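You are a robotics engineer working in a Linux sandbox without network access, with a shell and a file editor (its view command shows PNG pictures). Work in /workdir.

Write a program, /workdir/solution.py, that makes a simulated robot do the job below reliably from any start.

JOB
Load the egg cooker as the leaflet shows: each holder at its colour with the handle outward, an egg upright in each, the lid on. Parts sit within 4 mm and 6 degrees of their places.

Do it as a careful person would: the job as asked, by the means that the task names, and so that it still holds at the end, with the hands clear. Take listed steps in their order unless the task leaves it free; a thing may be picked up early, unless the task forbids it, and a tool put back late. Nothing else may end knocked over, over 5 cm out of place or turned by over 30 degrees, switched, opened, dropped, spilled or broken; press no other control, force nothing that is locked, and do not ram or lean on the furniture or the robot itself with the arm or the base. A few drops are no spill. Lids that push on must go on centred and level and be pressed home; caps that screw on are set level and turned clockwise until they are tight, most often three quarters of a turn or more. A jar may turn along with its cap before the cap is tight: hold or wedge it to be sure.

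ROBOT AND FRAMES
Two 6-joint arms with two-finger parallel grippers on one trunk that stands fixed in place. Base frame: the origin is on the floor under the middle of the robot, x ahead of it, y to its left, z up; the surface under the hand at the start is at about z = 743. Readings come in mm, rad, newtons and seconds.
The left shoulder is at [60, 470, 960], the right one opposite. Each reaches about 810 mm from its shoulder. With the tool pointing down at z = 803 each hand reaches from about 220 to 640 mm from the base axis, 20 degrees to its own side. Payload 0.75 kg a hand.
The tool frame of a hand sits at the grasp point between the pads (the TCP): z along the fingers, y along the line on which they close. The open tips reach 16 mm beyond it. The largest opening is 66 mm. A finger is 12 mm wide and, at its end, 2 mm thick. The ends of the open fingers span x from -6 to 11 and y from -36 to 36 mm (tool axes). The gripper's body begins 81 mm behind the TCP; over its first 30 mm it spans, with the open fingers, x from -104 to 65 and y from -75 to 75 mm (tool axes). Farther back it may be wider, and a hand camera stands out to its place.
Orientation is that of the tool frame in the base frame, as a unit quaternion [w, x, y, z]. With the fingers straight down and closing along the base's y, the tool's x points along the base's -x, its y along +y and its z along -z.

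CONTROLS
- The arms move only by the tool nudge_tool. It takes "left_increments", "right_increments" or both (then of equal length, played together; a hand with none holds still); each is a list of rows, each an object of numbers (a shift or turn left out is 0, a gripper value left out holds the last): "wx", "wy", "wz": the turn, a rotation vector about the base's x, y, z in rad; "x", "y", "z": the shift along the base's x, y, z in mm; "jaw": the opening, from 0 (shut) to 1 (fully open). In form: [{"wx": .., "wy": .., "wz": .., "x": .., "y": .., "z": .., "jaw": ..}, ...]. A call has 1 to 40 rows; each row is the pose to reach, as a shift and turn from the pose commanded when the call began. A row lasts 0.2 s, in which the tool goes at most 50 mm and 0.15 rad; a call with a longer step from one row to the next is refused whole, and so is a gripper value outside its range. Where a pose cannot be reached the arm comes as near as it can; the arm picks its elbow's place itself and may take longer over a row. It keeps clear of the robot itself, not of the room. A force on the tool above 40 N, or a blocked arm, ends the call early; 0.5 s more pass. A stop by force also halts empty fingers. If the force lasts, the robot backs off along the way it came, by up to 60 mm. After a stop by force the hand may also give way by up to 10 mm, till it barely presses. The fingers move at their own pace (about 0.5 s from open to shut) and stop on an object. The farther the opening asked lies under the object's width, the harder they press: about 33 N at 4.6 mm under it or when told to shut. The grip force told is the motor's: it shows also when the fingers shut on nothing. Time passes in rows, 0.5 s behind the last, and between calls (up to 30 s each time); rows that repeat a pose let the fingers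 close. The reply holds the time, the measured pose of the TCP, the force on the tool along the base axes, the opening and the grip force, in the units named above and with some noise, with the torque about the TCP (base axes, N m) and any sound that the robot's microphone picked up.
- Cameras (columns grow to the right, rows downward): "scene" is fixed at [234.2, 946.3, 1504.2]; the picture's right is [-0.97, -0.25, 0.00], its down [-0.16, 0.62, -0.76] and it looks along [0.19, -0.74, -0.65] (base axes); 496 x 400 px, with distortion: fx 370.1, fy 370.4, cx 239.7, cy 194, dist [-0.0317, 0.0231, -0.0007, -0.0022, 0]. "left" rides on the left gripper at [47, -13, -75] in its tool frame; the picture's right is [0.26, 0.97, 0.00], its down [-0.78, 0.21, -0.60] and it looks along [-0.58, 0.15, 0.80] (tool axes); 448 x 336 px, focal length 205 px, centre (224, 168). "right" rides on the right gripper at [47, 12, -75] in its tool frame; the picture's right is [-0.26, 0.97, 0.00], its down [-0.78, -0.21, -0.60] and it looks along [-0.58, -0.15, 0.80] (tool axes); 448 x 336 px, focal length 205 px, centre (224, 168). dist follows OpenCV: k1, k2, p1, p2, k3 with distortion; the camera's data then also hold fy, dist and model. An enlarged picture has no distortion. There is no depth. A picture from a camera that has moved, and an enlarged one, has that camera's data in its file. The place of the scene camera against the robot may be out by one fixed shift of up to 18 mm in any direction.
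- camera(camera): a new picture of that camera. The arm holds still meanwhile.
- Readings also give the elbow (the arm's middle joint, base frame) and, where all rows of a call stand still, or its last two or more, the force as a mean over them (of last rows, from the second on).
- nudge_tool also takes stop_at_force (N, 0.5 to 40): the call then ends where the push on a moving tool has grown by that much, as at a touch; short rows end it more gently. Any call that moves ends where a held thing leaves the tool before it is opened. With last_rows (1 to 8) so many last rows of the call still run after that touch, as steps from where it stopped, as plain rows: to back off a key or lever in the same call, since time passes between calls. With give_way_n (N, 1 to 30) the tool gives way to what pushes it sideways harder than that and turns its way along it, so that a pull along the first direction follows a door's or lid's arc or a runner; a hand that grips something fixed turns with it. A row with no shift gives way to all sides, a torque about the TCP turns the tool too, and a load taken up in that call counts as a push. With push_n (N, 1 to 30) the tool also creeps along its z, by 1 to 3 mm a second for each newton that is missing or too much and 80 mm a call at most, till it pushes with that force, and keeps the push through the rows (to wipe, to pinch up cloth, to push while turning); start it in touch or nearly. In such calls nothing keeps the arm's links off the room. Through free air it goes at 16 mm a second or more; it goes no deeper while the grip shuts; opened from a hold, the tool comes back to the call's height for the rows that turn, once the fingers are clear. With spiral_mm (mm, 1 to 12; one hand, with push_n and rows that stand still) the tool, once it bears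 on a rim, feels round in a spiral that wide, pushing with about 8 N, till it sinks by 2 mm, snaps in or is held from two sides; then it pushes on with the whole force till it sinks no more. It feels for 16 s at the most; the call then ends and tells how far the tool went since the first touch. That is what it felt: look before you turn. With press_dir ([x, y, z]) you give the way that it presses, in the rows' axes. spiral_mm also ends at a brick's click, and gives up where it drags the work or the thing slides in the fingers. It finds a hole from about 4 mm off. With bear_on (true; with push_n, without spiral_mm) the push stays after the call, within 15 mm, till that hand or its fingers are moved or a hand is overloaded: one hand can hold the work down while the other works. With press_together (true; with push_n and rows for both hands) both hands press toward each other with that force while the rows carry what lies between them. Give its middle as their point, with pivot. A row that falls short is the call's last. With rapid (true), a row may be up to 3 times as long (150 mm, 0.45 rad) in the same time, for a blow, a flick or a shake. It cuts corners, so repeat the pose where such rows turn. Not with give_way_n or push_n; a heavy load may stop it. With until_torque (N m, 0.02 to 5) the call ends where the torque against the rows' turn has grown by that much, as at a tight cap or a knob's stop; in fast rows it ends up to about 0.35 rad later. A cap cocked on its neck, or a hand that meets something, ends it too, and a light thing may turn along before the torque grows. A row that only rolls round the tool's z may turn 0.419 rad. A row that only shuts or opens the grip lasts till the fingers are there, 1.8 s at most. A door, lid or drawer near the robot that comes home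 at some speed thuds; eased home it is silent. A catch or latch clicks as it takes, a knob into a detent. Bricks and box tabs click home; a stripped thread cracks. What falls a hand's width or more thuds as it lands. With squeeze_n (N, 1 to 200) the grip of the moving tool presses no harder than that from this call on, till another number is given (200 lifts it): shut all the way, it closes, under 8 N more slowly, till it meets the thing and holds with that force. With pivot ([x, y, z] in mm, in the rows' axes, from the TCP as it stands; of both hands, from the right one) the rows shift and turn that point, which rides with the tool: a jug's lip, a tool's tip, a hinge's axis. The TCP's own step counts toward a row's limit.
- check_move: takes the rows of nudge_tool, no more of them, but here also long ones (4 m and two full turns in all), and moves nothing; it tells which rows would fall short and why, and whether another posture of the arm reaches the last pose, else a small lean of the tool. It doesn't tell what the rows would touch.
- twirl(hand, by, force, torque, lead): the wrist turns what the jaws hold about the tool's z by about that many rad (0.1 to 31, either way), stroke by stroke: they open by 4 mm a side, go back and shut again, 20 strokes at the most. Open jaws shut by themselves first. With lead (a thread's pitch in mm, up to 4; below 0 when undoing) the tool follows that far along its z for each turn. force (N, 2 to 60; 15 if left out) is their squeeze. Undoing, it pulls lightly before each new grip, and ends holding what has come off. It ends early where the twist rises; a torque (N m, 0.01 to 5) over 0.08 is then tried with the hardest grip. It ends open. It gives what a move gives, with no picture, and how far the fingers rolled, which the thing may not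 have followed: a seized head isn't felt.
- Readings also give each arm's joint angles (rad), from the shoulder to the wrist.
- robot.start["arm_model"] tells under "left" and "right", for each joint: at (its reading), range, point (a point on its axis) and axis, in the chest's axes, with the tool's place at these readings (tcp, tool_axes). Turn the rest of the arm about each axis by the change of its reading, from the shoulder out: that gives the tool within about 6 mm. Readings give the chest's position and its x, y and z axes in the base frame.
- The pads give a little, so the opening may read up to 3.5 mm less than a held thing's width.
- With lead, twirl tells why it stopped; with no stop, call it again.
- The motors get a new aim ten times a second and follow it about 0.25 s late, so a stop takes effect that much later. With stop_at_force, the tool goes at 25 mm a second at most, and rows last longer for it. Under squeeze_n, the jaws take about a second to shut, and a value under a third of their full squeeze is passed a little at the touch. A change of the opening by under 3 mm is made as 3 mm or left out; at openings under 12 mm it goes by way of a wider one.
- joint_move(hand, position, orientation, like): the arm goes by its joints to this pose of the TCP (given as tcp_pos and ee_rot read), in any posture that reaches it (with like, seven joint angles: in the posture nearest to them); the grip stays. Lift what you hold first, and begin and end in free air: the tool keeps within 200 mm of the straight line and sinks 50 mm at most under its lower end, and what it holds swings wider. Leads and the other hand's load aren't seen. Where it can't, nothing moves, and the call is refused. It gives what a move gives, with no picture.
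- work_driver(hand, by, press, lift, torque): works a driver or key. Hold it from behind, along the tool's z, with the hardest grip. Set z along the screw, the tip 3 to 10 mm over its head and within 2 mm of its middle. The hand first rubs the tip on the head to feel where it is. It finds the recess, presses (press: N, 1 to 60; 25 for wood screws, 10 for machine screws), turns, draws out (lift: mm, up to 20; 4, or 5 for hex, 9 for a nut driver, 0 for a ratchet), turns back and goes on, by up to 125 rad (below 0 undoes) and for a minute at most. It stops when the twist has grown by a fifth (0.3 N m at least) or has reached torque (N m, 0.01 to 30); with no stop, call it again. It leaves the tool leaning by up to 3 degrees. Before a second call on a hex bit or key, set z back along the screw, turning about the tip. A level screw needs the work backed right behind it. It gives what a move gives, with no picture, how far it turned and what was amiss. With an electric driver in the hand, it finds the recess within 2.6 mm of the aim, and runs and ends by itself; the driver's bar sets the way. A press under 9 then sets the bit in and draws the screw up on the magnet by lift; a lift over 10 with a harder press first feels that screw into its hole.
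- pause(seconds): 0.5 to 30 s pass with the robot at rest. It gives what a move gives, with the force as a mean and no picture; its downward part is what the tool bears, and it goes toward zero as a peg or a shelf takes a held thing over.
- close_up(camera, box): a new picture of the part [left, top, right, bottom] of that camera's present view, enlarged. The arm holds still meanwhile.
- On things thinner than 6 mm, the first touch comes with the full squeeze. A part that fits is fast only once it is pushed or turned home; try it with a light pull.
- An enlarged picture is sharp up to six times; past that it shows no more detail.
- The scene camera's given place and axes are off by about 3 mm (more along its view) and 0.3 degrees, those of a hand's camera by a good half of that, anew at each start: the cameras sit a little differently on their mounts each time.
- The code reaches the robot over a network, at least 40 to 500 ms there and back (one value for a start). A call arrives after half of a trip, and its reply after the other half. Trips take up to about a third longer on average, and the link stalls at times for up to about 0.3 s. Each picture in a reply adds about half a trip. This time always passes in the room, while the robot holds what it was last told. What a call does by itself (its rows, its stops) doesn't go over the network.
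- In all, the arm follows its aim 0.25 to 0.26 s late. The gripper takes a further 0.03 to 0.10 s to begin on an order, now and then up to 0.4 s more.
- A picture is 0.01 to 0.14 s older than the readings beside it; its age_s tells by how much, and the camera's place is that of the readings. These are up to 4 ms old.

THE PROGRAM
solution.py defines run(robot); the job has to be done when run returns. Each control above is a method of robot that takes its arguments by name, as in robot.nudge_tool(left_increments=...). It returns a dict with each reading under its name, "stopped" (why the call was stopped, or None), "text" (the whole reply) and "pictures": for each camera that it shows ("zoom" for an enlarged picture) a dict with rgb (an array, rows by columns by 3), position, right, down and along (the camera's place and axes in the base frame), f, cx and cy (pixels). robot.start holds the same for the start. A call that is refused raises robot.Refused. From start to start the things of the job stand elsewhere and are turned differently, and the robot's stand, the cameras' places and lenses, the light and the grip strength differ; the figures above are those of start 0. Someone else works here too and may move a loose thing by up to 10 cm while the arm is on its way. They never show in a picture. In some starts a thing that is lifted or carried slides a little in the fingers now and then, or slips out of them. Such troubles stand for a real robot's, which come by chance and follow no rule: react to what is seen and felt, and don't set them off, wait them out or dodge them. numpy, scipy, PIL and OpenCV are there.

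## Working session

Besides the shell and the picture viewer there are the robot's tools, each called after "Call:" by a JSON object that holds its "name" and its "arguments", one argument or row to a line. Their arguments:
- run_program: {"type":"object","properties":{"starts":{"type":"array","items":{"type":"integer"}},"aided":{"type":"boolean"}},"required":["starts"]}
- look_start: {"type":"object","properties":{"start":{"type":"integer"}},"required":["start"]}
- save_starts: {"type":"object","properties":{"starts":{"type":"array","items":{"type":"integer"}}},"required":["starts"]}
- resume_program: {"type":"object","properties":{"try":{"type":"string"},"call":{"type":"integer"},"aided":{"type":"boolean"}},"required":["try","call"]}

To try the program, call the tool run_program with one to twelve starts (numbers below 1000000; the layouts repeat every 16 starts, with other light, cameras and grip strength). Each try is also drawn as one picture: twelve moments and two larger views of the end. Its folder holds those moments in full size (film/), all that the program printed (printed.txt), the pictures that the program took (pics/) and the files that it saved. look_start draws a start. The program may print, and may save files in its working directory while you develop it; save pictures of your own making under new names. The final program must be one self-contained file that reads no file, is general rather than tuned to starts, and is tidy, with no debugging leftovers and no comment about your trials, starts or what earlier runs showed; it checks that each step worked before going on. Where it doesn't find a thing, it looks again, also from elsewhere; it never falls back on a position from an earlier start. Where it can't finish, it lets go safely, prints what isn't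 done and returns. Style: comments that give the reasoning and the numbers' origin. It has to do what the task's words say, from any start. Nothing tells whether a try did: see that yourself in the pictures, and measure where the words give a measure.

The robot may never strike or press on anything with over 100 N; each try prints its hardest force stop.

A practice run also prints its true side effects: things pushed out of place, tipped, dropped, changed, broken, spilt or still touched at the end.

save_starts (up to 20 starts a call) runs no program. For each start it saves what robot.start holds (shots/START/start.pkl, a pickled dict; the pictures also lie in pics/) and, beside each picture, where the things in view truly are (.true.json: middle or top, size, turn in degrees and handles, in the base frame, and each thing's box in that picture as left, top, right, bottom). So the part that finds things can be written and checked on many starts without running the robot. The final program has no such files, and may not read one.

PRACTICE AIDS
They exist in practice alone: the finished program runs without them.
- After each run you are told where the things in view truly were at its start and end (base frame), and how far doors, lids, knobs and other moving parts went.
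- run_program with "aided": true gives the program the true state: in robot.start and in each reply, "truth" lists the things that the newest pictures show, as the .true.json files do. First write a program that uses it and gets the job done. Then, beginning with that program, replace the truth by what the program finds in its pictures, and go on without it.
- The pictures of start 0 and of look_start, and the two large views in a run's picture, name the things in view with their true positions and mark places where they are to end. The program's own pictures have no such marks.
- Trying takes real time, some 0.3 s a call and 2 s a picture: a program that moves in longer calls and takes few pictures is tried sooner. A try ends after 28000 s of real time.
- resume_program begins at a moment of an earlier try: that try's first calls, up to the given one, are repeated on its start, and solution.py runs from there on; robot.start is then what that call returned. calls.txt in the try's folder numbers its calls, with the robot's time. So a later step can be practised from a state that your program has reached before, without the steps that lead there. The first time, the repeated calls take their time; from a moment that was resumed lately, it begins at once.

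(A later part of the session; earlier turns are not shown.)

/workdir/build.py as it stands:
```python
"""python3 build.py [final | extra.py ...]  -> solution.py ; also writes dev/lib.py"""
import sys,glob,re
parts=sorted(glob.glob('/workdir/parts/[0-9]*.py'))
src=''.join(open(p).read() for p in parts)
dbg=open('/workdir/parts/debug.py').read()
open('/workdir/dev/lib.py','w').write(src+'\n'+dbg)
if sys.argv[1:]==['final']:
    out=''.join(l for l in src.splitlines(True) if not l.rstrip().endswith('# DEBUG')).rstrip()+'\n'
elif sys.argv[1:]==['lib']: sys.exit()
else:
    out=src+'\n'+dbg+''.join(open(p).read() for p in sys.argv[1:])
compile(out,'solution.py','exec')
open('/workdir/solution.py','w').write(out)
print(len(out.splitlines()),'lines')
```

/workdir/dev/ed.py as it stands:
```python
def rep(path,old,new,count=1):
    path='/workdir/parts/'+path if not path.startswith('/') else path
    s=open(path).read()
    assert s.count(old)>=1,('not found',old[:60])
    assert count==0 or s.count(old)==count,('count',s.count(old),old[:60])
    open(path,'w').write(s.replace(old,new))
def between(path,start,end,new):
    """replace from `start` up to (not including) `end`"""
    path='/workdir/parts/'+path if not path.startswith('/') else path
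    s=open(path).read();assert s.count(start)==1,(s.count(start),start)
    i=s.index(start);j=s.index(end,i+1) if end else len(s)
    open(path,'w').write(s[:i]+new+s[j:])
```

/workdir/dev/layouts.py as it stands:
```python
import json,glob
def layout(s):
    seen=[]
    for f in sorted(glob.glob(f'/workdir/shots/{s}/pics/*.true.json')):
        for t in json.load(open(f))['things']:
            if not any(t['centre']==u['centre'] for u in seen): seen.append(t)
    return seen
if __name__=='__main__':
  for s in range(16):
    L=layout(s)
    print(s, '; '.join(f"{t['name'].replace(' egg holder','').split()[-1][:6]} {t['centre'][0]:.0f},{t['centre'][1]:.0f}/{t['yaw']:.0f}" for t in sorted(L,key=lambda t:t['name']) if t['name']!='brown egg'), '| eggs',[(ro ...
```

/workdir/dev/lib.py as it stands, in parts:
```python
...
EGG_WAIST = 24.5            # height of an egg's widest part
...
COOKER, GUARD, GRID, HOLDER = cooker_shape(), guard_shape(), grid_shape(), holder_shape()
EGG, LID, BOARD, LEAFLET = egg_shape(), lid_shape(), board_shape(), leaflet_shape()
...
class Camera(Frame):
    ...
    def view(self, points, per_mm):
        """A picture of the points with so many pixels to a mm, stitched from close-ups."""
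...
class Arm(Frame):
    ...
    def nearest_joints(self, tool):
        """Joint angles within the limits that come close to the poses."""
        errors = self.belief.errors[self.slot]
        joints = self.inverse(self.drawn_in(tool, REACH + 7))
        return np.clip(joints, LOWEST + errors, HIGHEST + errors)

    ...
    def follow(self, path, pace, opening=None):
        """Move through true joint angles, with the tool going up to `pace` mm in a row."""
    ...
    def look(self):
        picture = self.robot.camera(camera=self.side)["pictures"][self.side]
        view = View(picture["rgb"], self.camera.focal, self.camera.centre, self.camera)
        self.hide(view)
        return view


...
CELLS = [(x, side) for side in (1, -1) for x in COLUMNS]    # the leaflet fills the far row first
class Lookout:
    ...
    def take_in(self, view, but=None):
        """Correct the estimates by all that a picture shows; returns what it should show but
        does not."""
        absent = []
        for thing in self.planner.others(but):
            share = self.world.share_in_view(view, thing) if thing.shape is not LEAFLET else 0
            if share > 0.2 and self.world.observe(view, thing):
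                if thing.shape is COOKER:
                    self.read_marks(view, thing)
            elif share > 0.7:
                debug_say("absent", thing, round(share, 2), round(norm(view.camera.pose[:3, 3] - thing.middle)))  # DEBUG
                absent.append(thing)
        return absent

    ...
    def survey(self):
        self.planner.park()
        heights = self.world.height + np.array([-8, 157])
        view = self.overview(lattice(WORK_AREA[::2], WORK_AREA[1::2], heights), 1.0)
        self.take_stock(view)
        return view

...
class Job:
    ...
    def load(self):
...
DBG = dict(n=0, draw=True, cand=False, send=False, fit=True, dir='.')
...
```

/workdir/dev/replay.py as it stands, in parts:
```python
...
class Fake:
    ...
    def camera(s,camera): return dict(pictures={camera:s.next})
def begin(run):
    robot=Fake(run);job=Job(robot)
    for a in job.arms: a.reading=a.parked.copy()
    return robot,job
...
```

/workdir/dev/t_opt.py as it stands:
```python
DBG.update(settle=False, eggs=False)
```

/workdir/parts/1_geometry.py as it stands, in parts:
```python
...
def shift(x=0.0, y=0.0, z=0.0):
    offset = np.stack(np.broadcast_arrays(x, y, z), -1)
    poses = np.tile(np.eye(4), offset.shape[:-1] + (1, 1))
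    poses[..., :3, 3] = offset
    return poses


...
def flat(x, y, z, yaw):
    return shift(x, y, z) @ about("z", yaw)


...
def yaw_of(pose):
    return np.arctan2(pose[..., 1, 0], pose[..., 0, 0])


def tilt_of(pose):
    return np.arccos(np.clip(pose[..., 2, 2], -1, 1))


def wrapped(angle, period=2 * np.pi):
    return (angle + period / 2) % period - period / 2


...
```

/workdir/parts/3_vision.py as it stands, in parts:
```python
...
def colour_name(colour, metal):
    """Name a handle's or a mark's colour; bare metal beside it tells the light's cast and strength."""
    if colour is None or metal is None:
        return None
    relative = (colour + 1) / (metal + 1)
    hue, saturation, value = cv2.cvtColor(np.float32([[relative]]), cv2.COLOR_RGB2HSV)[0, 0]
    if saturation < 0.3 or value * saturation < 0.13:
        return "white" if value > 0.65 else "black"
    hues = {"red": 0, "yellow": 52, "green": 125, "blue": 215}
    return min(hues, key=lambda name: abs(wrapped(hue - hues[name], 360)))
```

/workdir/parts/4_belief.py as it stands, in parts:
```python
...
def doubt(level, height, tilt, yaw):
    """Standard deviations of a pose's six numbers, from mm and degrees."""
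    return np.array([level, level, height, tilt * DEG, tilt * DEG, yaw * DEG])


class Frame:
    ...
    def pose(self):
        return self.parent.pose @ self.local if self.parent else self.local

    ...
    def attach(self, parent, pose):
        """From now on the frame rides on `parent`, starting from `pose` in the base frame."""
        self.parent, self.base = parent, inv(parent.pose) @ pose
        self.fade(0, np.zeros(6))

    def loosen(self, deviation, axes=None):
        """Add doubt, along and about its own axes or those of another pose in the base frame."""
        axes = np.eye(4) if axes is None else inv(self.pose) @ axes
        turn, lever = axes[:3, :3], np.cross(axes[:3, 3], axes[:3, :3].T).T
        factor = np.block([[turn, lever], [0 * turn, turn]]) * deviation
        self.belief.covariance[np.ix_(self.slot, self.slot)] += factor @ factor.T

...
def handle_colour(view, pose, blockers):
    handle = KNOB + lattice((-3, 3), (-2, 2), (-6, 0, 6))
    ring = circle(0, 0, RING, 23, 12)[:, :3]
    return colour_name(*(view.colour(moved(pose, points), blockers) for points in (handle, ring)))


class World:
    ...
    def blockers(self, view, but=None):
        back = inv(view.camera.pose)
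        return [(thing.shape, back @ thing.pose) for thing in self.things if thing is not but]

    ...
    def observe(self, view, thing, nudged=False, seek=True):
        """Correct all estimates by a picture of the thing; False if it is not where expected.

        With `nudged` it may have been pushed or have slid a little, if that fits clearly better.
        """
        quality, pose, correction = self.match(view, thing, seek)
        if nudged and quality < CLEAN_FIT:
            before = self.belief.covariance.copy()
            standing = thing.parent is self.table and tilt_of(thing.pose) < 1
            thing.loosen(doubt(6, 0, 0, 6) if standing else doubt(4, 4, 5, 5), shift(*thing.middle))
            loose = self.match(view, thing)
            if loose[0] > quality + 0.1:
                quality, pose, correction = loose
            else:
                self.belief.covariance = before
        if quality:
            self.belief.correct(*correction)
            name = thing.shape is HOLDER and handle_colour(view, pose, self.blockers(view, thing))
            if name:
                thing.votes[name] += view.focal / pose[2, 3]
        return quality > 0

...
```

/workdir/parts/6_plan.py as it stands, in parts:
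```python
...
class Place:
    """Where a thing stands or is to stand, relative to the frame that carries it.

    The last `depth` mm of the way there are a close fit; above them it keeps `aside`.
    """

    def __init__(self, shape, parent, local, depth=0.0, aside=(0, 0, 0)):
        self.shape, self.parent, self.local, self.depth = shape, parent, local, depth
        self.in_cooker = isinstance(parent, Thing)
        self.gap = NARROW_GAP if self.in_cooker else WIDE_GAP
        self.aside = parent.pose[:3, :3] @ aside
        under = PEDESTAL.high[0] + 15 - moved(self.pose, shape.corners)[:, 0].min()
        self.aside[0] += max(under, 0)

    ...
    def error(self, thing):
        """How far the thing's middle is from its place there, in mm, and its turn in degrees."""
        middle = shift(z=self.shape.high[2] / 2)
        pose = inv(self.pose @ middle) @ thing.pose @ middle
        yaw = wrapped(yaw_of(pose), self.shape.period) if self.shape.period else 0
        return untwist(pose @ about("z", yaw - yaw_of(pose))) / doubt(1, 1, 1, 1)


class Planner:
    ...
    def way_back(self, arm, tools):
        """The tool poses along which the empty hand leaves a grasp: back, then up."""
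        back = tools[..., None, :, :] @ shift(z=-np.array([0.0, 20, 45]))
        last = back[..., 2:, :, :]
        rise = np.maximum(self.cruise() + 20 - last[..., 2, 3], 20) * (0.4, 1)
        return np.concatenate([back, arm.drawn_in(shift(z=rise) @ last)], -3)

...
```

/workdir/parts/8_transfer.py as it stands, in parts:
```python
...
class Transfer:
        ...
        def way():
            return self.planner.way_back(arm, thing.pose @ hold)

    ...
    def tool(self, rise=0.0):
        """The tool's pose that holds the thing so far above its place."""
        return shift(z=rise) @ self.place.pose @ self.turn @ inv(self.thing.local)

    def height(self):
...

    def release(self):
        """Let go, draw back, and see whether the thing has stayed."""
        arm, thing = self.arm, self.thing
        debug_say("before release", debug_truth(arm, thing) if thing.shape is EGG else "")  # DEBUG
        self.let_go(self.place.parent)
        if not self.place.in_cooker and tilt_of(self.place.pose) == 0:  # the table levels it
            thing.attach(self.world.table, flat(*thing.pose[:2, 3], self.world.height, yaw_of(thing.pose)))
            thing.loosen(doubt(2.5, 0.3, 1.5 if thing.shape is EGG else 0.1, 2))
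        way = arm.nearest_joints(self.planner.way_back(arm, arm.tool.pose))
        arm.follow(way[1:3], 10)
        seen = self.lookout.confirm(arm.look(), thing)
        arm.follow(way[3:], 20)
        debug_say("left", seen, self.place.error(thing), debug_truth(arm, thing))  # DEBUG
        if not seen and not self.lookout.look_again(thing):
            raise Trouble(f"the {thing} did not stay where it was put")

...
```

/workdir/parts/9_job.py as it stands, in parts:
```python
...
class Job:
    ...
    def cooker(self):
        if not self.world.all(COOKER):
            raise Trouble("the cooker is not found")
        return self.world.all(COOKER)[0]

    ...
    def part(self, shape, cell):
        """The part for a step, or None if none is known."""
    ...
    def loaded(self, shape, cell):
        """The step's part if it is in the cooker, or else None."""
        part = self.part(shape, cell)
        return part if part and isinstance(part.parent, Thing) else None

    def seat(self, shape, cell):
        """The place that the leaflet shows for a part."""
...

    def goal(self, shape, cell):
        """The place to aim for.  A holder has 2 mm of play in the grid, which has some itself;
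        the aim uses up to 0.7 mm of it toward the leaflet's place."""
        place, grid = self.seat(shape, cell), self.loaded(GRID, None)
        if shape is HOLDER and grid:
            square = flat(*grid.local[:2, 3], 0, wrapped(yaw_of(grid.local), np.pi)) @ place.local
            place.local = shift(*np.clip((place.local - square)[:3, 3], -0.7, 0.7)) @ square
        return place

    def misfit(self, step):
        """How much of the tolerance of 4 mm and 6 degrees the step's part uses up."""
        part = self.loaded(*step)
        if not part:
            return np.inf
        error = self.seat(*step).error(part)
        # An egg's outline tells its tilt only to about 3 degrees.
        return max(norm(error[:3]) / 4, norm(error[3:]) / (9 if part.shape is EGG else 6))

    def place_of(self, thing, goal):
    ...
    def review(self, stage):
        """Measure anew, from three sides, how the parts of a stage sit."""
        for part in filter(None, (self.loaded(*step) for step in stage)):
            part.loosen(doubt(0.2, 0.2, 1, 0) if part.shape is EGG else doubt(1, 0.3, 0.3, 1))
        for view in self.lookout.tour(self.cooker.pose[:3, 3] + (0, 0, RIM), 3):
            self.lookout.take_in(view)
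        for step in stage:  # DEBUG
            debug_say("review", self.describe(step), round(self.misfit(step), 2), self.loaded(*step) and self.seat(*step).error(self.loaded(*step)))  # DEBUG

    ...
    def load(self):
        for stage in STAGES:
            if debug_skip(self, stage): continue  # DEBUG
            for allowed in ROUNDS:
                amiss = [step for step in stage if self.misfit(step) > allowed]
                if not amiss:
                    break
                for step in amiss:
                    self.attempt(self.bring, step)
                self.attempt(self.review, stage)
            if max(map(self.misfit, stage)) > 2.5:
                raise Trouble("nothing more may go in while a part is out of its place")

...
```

```bash
cd /workdir && awk '/^\[225\] plan/,/^\[269\] misfit/' runs/026_start2/log.txt | cut -c1-170;  awk '/^\[585\] plan/,/^\[650\] misfit/' runs/026_start2/log.txt | cut -c1-170 | tail -22; awk '/^\[809\] plan/,/^\[836\] misfit/' runs/026_start2/log.txt | cut -c1-170
```

```text
[225] plan holder grid take [2.1 inf] leave [ 0. inf] -> left 4.1 goal lean/roll [-42.   0.] w 44 tips [ 0.   2.7 37. ] 1
   fit#29 left holder grid: q=0.70 hits=139 step=[-0.3  0.3 -0. ] [-0. -0. -0.] s=0
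   fit#30 left holder grid: q=0.71 hits=141 step=[-0.3  0.3 -0. ] [-0. -0. -0.] s=0
   fit#31 left holder grid: q=0.70 hits=203 step=[-0.4  0.3  0.4] [-0.  0.  0.] s=1
   fit#32 left holder grid: q=0.70 hits=202 step=[-0.6  0.3  0.4] [ 0.  -0.1  0.2] s=1
   fit#33 left holder grid: q=0.67 hits=156 step=[ 0.8  0.5 -0.4] [ 0.  -0.2  0.1] s=6
   fit#34 left holder grid: q=0.64 hits=150 step=[ 0.9  0.6 -0.3] [ 0.1 -0.2  0.2] s=1
[237] at grasp [-0.6  0.5 -0.1  0.1  0.1 -0.2]
[239] closed 43.4 [ 1.6  0.2 -0.3  0.1  0.9 -0.3] 
   fit#35 left holder grid: q=0.73 hits=136 step=[ 0.3 -1.   0.6] [ 0.1 -0.4  0.4] s=1
   fit#36 left holder grid: q=0.75 hits=141 step=[ 0.3 -1.1  0.4] [ 0.1 -0.4  0.4] s=0
[242] in hand True 43.4 [ 0.5 -3.   1.5 -0.8 -0.8  0.3] 
[242] put costs 0.09584413240990187
   fit#37 left holder grid: q=0.71 hits=134 step=[ 0.  -0.2 -0.2] [-0.1  0.1 -0. ] s=0
   fit#38 left holder grid: q=0.73 hits=137 step=[ 0.1 -0.3 -0.2] [-0.   0.1 -0.1] s=0
   fit#39 scene holder grid: q=0.83 hits=216 step=[ 4.5 -0.4 -4. ] [ 0.2  0.1 -0.2] s=10
   fit#40 scene holder grid: q=0.83 hits=217 step=[ 7.6 -1.9 -7.1] [ 0.1  0.1 -0.3] s=5
[248] in hand True 43.4 [ 0.5 -2.7  1.3 -0.7 -0.6  0.2] est [552.2 140.3 904.2] tilt 0.4 truth [([550.0, 144.0, 904.0], 0, -92.0)]
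   fit#41 left holder grid: q=0.70 hits=131 step=[ 0.   0.1 -0.1] [ 0.6  0.1 -0.2] s=1
   fit#42 left holder grid: q=0.69 hits=129 step=[ 0.   0.2 -0.2] [ 1.   0.2 -0.4] s=0
   fit#43 scene holder grid: q=0.80 hits=209 step=[-0.3 -0.6 -1.9] [-0.2  0.  -0. ] s=11
   fit#44 scene holder grid: q=0.82 hits=216 step=[ 2.9 -2.7 -6.1] [-0.6  0.4 -0.2] s=2
[250] in hand True 43.4 [ 0.3 -2.7  0.9 -0.2 -0.5 -0.1] est [554.3 142.5 886.2] tilt 0.6 truth [([551.0, 144.0, 887.0], 0, -92.0)]
[255] hover [-0.7  0.5 73.3  0.   0.2  0.1]
[257] down 56.0 [-0.9 -1.5 54.3 -0.3  0.1  0. ] [1.3, -1.4, 0.7]
   fit#45 left holder grid: q=0.72 hits=135 step=[-0.  -0.2  0.3] [-0.4 -0.1  0.1] s=1
   fit#46 left holder grid: q=0.76 hits=139 step=[-0.7  0.9  0.9] [-0.3  0.1 -0.2] s=0
[257] in hand True 43.4 [ 0.4 -2.9  1.1 -0.6 -0.5  0. ] 
[260] down 6 [-0.9 -1.4  3.9 -0.4  0.   0.2] [1.6, -2.1, 1.2]
[261] hover [ 0.8  0.2  4.2  0.1 -0.3 -0.1]
[262] down 0 [-0.1  0.7  1.1  0.2  0.  -0. ] [1.0, -1.1, 0.4]
[262] press 2.5 [-1.1 -0.6 -1.4 -0.1  0.1  0.2] [0.1, 2.0, 4.6]
[264] press 4.5 [-0.9 -1.  -1.4 -0.3  0.1  0.2] [-4.2, 3.5, 3.9]
[264] before release 
   fit#47 left holder grid: q=0.81 hits=119 step=[-0.1  1.7  1.1] [ 0.6  0.2 -0.2] s=1
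   fit#48 left holder grid: q=0.80 hits=118 step=[-0.1  2.   1.2] [ 0.7  0.2 -0.1] s=0
[269] left True [-1.  -2.3 -0.3 -1.  -0.1  0. ] est [552.7 141.5 811.6] tilt 0.9 truth [([551.0, 145.0, 812.0], 0, -92.0)]
saved 2 t = 269.3
[269] misfit the holder grid 0.63 [-1.  -2.3 -0.3 -1.  -0.1  0. ]
[616] in hand True 17.0 [-0.4  3.3  0.4  0.9  0.3  0.2] 
[616] put costs 0.06218566999852967
   fit#127 left blue holder: q=0.97 hits=78 step=[ 0.1  0.2 -0. ] [ 0. -0.  0.] s=0
   fit#128 scene blue holder: q=0.90 hits=96 step=[ 4.6 -1.7  3.6] [-0.4  0.  -0.1] s=2
[624] in hand True 17.0 [-0.4  3.6  0.1  0.6  0.2  0.1] est [578.  222.1 981.7] tilt 0.3 truth [([576.0, 226.0, 981.0], 0, -92.0)]
   fit#129 left blue holder: q=0.93 hits=75 step=[-0.  -0.3  0. ] [-0.2 -0.   0. ] s=0
   fit#130 scene blue holder: q=0.92 hits=96 step=[ 1.3 -0.8 -0. ] [ 0.1 -0.1 -0.1] s=5
[628] in hand True 17.0 [-0.3  3.1 -0.2  0.5  0.2  0. ] est [599.6 212.2 874.7] tilt 0.1 truth [([597.0, 216.0, 873.0], 1, -92.0)]
[631] hover [ 0.1 -0.  28.2  0.1  0.3 -0.1]
[632] down 10.0 [ 1.  -1.3 10.2 -0.1  0.   0.1] [1.5, -1.0, 2.1]
   fit#131 left blue holder: q=0.94 hits=77 step=[-0.3  0.6 -0.4] [ 0.7  0.1 -0.1] s=1
[632] in hand True 17.0 [-0.6  3.8 -0.6  1.1  0.3 -0. ] 
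[633] down 6 [ 0.7 -1.4  7.1 -0.2  0.1  0.1] [-9.8, 4.6, -1.4]
[643] hover [-1.  -0.5  4.6 -0.1  0.2  0.1]
[644] down 0 [ 0.7 -0.6  0.2 -0.2 -0.1 -0. ] [1.5, 0.2, 1.5]
[645] press 2.5 [ 0.9 -0.5  0.3 -0.1  0.1 -0.1] [-7.2, 4.5, 1.9]
[645] before release 
   fit#132 left blue holder: q=0.87 hits=92 step=[-0.7 -0.  -0.8] [1.3 0.1 0.1] s=1
   fit#133 left blue holder: q=0.87 hits=92 step=[-0.6 -0.1 -0.5] [1.4 0.  0.1] s=0
[650] left True [ 0.4 -1.8 -0.3  1.2  0.2 -0. ] est [597.4 209.8 842.5] tilt 1.2 truth [([595.0, 213.0, 843.0], 0, -92.0)]
saved 8 t = 650.0
[650] misfit the holder for the blue mark 0.93 [-0.4 -3.7 -0.3  1.2  0.2  0.2]
[809] plan blue holder take [0.4 inf] leave [0.8 inf] -> left 1.1 goal lean/roll [-18.   0.] w 18 tips [ 0.  29.6 96.1] 1
   fit#157 left blue holder: q=0.82 hits=78 step=[ 0.1  0.4 -0.6] [0.2 0.1 0.1] s=1
   fit#158 left blue holder: q=0.84 hits=81 step=[-0.   0.9 -0.9] [ 0.5  0.1 -0. ] s=0
   fit#159 left blue holder: q=0.76 hits=71 step=[ 0.1  0.3 -0.5] [ 0.1  0.1 -0. ] s=1
   fit#160 left blue holder: q=0.80 hits=81 step=[ 0.1  1.1 -1.2] [ 0.2 -0.3 -0.6] s=0
   fit#161 left blue holder: q=0.82 hits=77 step=[-0.1  0.1 -0.2] [ 0.1  0.  -0.1] s=0
   fit#162 left blue holder: q=0.82 hits=77 step=[-0.1  0.2  0.5] [ 0.8  0.1 -0.6] s=0
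[823] at grasp [ 0.6  0.6  1.3 -0.2  0.2  0.1]
[825] closed 17.0 [ 0.4  0.5 -0.6 -0.3  0.4 -0. ] 
[825] put costs 0.0004891112254295124
[828] hover [ 0.3 -0.3  5.7  0.  -0.1 -0. ]
[829] down 0 [ 0.8  0.1 -0.8  0.1 -0.2 -0.1] [6.4, -4.3, 6.9]
[830] press 2.5 [ 0.2  0.1  0.5 -0.1  0.1  0. ] [-5.7, 4.4, -1.4]
[830] before release 
   fit#163 left blue holder: q=0.85 hits=89 step=[-0.9 -1.2 -0.8] [1.4 0.5 0.3] s=4
   fit#164 left blue holder: q=0.85 hits=89 step=[-0.8 -1.5 -0. ] [1.6 0.6 0.4] s=1
[836] left True [-0.2 -2.3 -0.3  1.3  0.6  0.4] est [597.  210.4 842.4] tilt 1.4 truth [([594.0, 214.0, 843.0], 0, -92.0)]
saved 12 t = 835.6
[836] misfit the holder for the blue mark 1.07 [-1.  -4.2 -0.3  1.3  0.6  0.5]
```

```bash
cd /workdir && cat dev/replay.py
```

```text
import sys,json,glob,os
sys.path.insert(0,'/workdir/dev')
from lib import *
def pic(f):
    d=json.load(open(f[:-4]+'.json'));d['rgb']=cv2.imread(f)[:,:,::-1].copy();return d
class Fake:
    def __init__(s,run):
        n=int(run.split('start')[1])
        s.start=pickle.load(open(f'/workdir/shots/{n}/start.pkl','rb')) if os.path.exists(f'/workdir/shots/{n}') else pickle.load(open(f'{run}/start.pkl','rb'))
        s.files=[f for f in sorted(glob.glob(run+'/pics/*.png'),key=lambda f:int(os.path.basename(f).split('_')[0])) if not os.path.basename(f).startswith('000')]
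        s.zooms=[f for f in s.files if 'zoom' in f];s.next=None
    def close_up(s,**k): return dict(pictures=dict(zoom=pic(s.zooms.pop(0))))
    def camera(s,camera): return dict(pictures={camera:s.next})
def begin(run):
    robot=Fake(run);job=Job(robot)
    for a in job.arms: a.reading=a.parked.copy()
    return robot,job
def look(job,f,opening=66):
    arm=job.arms['right' in os.path.basename(f)];p=pic(f);arm.robot.next=p
    before=arm.reading;E=arm.belief.errors;arm.belief.errors=0*E;arm.reading=arm.inverse(camera_pose(p)@inv(arm.camera.base));arm.opening=opening;arm.belief.errors=E
    arm.tool.fade(0.98*np.exp(-norm(arm.reading-before)),SLACK)
    return arm,arm.look()
if __name__=='__main__':
    DBG.update(draw=False,screen=True,fit=False)
    import lib; lib.debug_say=lambda *a:a[0]=='absent' and print('    ',*a)
    for run in [a for a in sys.argv[1:] if a[0]!='-']:
        DBG.update(fit=False)
        robot,job=begin(run);job.lookout.survey()
        DBG.update(fit='-q' not in sys.argv,all='-a' in sys.argv)
        for f in [f for f in robot.files if 'zoom' not in f][:10]:
            if '-l' in sys.argv: DBG['fit']='left' in f
            arm,v=look(job,f);job.lookout.take_in(v)
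        T=json.load(open(f"/workdir/shots/{run.split('start')[1]}/pics/000_scene.true.json"))['things']
        E=np.array([min((x.middle-t['centre'] for x in job.world.things),key=norm) for t in T]);E=E[norm(E,axis=1)<25]
        print(run,[NAMES[s] for s in job.lookout.missing()],'offset',E.mean(0),'scatter',E.std(0),*[np.r_[a.belief.errors[a.slot]/DEG,a.belief.errors[a.stand.slot][:3]] for a in job.arms]);print('   ',[dict(m) for m in job.lookout.marks.values()], [{k:round(float(v),1) for k,v in t.votes.items()} for t in job.world.all(HOLDER)])
```

```bash
cd /workdir && python3 build.py lib && cat > dev/off13.py <<'EOF'
from replay import *
import lib
DBG.update(draw=False,screen=True,fit=False); lib.debug_say=lambda *a:None
rec=[]
orig=lib.colour_name
def cn(c,m):
    f=sys._getframe(1);n=orig(c,m)
    if n:
        if f.f_code.co_name=='read_marks':
            x,side=f.f_locals['x'],f.f_locals['side'];rec.append((run,'mark',f.f_locals['view'].camera.name,['black','white','blue','green','yellow','red'][CELLS.index((x,side))],n,c,m))
        elif f.f_back.f_code.co_name=='observe':
            th=f.f_back.f_locals['thing'];t=min(T,key=lambda t:norm(th.middle-t['centre']))
            rec.append((run,'knob',f.f_locals['view'].camera.name,t['name'].split()[0],n,c,m))
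    return n
lib.colour_name=cn
from layouts import layout
for run in sys.argv[2:]:
    T=layout(int(run.split('start')[1]))
    robot,job=begin(run);job.lookout.survey()
    for f in [f for f in robot.files if 'zoom' not in f][:10]:
        arm,v=look(job,f);job.lookout.take_in(v)
pickle.dump(rec,open(sys.argv[1],'wb'))
EOF
cd dev; export OMP_NUM_THREADS=1; (python3 off13.py /tmp/c1.pkl ../runs/022_start{0,2,3,4} & python3 off13.py /tmp/c2.pkl ../runs/022_start{5,6,7,8}; wait)
cat > /tmp/c.py <<'EOF'
import pickle,numpy as np,cv2
np.set_printoptions(precision=2,suppress=True,linewidth=170)
R=pickle.load(open('/tmp/c1.pkl','rb'))+pickle.load(open('/tmp/c2.pkl','rb'))
for kind in ('knob','mark'):
  for name in ['black','white','blue','green','yellow','red']:
    r=[x for x in R if x[1]==kind and x[3]==name]
    rel=np.array([(x[5]+1)/(x[6]+1) for x in r],np.float32);h=cv2.cvtColor(rel[None],cv2.COLOR_RGB2HSV)[0]
    h[:,0]=(h[:,0]+30)%360-30
    print(kind,name,len(r),'wrong',sum(x[4]!=name for x in r),'hue',np.percentile(h[:,0],[0,10,90,100]).round(),'sat',np.percentile(h[:,1],[0,10,50,90,100]),'val',np.percentile(h[:,2],[0,10,50,90,100]))
for x in R:
    if x[3]!=x[4]: print(x[0][-6:],*x[1:])
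EOF
python3 /tmp/c.py
```

```text
knob black 36 wrong 0 hue [168. 219. 282. 324.] sat [0.03 0.05 0.12 0.2  0.24] val [0.06 0.07 0.21 0.31 0.36]
knob white 33 wrong 1 hue [ 20.  32.  60. 276.] sat [0.   0.02 0.05 0.08 0.14] val [0.61 0.73 0.96 1.14 1.41]
knob blue 22 wrong 0 hue [215. 217. 222. 228.] sat [0.53 0.59 0.75 0.8  0.83] val [0.61 0.66 0.79 0.95 1.12]
knob green 40 wrong 0 hue [112. 124. 133. 137.] sat [0.37 0.48 0.56 0.61 0.69] val [0.26 0.34 0.44 0.67 0.9 ]
knob yellow 44 wrong 0 hue [43. 45. 51. 60.] sat [0.53 0.65 0.72 0.84 0.9 ] val [0.67 0.83 1.04 1.31 1.67]
knob red 33 wrong 0 hue [-5. -1.  2.  5.] sat [0.54 0.71 0.79 0.84 0.88] val [0.38 0.42 0.6  0.82 1.02]
mark black 73 wrong 0 hue [-29. 195. 274. 328.] sat [0.01 0.02 0.06 0.14 0.15] val [0.2  0.24 0.32 0.43 0.62]
mark white 80 wrong 0 hue [ 30.  34.  52. 189.] sat [0.   0.02 0.04 0.06 0.1 ] val [0.99 1.02 1.12 1.27 1.79]
mark blue 70 wrong 2 hue [214. 216. 224. 226.] sat [0.27 0.34 0.51 0.63 0.68] val [0.71 0.75 0.82 0.97 1.12]
mark green 74 wrong 0 hue [122. 125. 133. 138.] sat [0.34 0.4  0.46 0.52 0.58] val [0.62 0.66 0.72 0.84 1.05]
mark yellow 78 wrong 0 hue [46. 47. 50. 60.] sat [0.42 0.53 0.65 0.71 0.76] val [0.95 1.   1.09 1.22 1.78]
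mark red 74 wrong 0 hue [-3. -2.  1.  2.] sat [0.46 0.54 0.66 0.72 0.77] val [0.82 0.87 0.94 1.09 1.36]
start2 mark left blue white [128.98 142.49 183.08] [228.3  227.32 230.65]
start3 mark right blue white [123.98 138.12 178.02] [186.2  185.77 193.61]
start5 knob right white black [105.55 111.49 119.92] [173.14 183.92 199.79]
```

```bash
cd /workdir && cat > /tmp/e.py <<'EOF'
import sys; sys.path.insert(0,'/workdir/dev')
from ed import *
rep('3_vision.py','''    relative = (colour + 1) / (metal + 1)
''','''    relative = (colour + 5) / (metal + 5)   # the offset keeps grain from tinting black
''')
rep('3_vision.py','''    if saturation < 0.3 or value * saturation < 0.13:
        return "white" if value > 0.65 else "black"''','''    if saturation < 0.24:
        return "white" if value > 0.57 else "black"''')
rep('4_belief.py','''            name = thing.shape is HOLDER and handle_colour(view, pose, self.blockers(view, thing))
            if name:
                thing.votes[name] += view.focal / pose[2, 3]
''','''        if quality and thing.shape is HOLDER and not thing.tries:   # later the hand shades it
            name = handle_colour(view, pose, self.blockers(view, thing))
            thing.votes.update({name: view.focal / pose[2, 3]} if name else {})
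''')
rep('6_plan.py','''    The last `depth` mm of the way there are a close fit; above them it keeps `aside`.
    """
''','''    The last `depth` mm of the way there are a close fit, whose mouth may be set off a little.
    Above them the thing keeps `aside`.
    """
''')
rep('6_plan.py','''        self.aside = parent.pose[:3, :3] @ aside
''','''        self.mouth, self.aside = np.zeros(3), parent.pose[:3, :3] @ aside
''')
rep('8_transfer.py','''        return shift(z=rise) @ self.place.pose @ self.turn @ inv(self.thing.local)
''','''        x, y, _ = np.multiply.outer(self.place.mouth, np.greater(rise, 5))
        return shift(x, y, rise) @ self.place.pose @ self.turn @ inv(self.thing.local)
''')
between('9_job.py','    def goal(self','    def misfit(','''    def goal(self, shape, cell):
        """The place to aim for.  The grid has 2.5 mm of play in the cooker, and a holder 2 mm in
        the grid: it enters its cell in the middle and then uses most of that toward its seat."""
        place, grid = self.seat(shape, cell), self.loaded(GRID, None)
        if shape is HOLDER and grid:
            middle = flat(*grid.local[:2, 3], 0, wrapped(yaw_of(grid.local), np.pi)) @ place.local
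            toward = np.clip((place.local - middle)[:3, 3], -1.5, 1.5)
            place.local, place.mouth = shift(*toward) @ middle, self.cooker.pose[:3, :3] @ -toward
        return place

''')
rep('9_job.py','''        # An egg's outline tells its tilt only to about 3 degrees.
        return max(norm(error[:3]) / 4, norm(error[3:]) / (9 if part.shape is EGG else 6))
''','''        return max(norm(error[:3]) / 4, norm(error[3:]) / 6)
''')
rep('9_job.py','''                amiss = [step for step in stage if self.misfit(step) > allowed]
''','''                allowed /= 2 if stage[0][0] is GRID else 1     # the holders inherit its error
                amiss = [step for step in stage if self.misfit(step) > allowed]
''')
rep('9_job.py','''            part.loosen(doubt(0.2, 0.2, 1, 0) if part.shape is EGG else doubt(1, 0.3, 0.3, 1))
''','''            part.loosen(doubt(0, 0, 1, 0) if part.shape is EGG else doubt(1, 0, 0, 1),
                        shift(*part.middle))
''')
between('8_transfer.py','        if not self.place.in_cooker and tilt_of(self.place.pose) == 0:','        way = arm.nearest_joints(self.planner.way_back(arm, arm.tool.pose))\n        arm.follow(way[1:3]','''        self.come_to_rest()
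''')
rep('8_transfer.py','''    def release(self):''','''    def come_to_rest(self):
        """Expect what the place does to a thing that is let go: a ring centres, a floor levels.

        The lid is left to be measured in full, since a rib on the rim would tilt it only little.
        """
        thing, place = self.thing, self.place
        local = inv(place.pose) @ thing.pose
        if thing.shape is EGG and place.in_cooker:
            thing.attach(place.parent, place.pose)
            thing.loosen(doubt(0.4, 0.4, 4, 0), place.pose @ shift(z=EGG_WAIST - 3))
        elif thing.shape is not LID and tilt_of(place.pose) < 1:
            thing.attach(place.parent, place.pose @ flat(*local[:2, 3], 0, yaw_of(local)))
            thing.loosen(doubt(2.5, 0.3, 1.5 if thing.shape is EGG else 0.1, 2))

    def release(self):''')
EOF
python3 /tmp/e.py && python3 build.py dev/t_opt.py
```

```text
2046 lines
```

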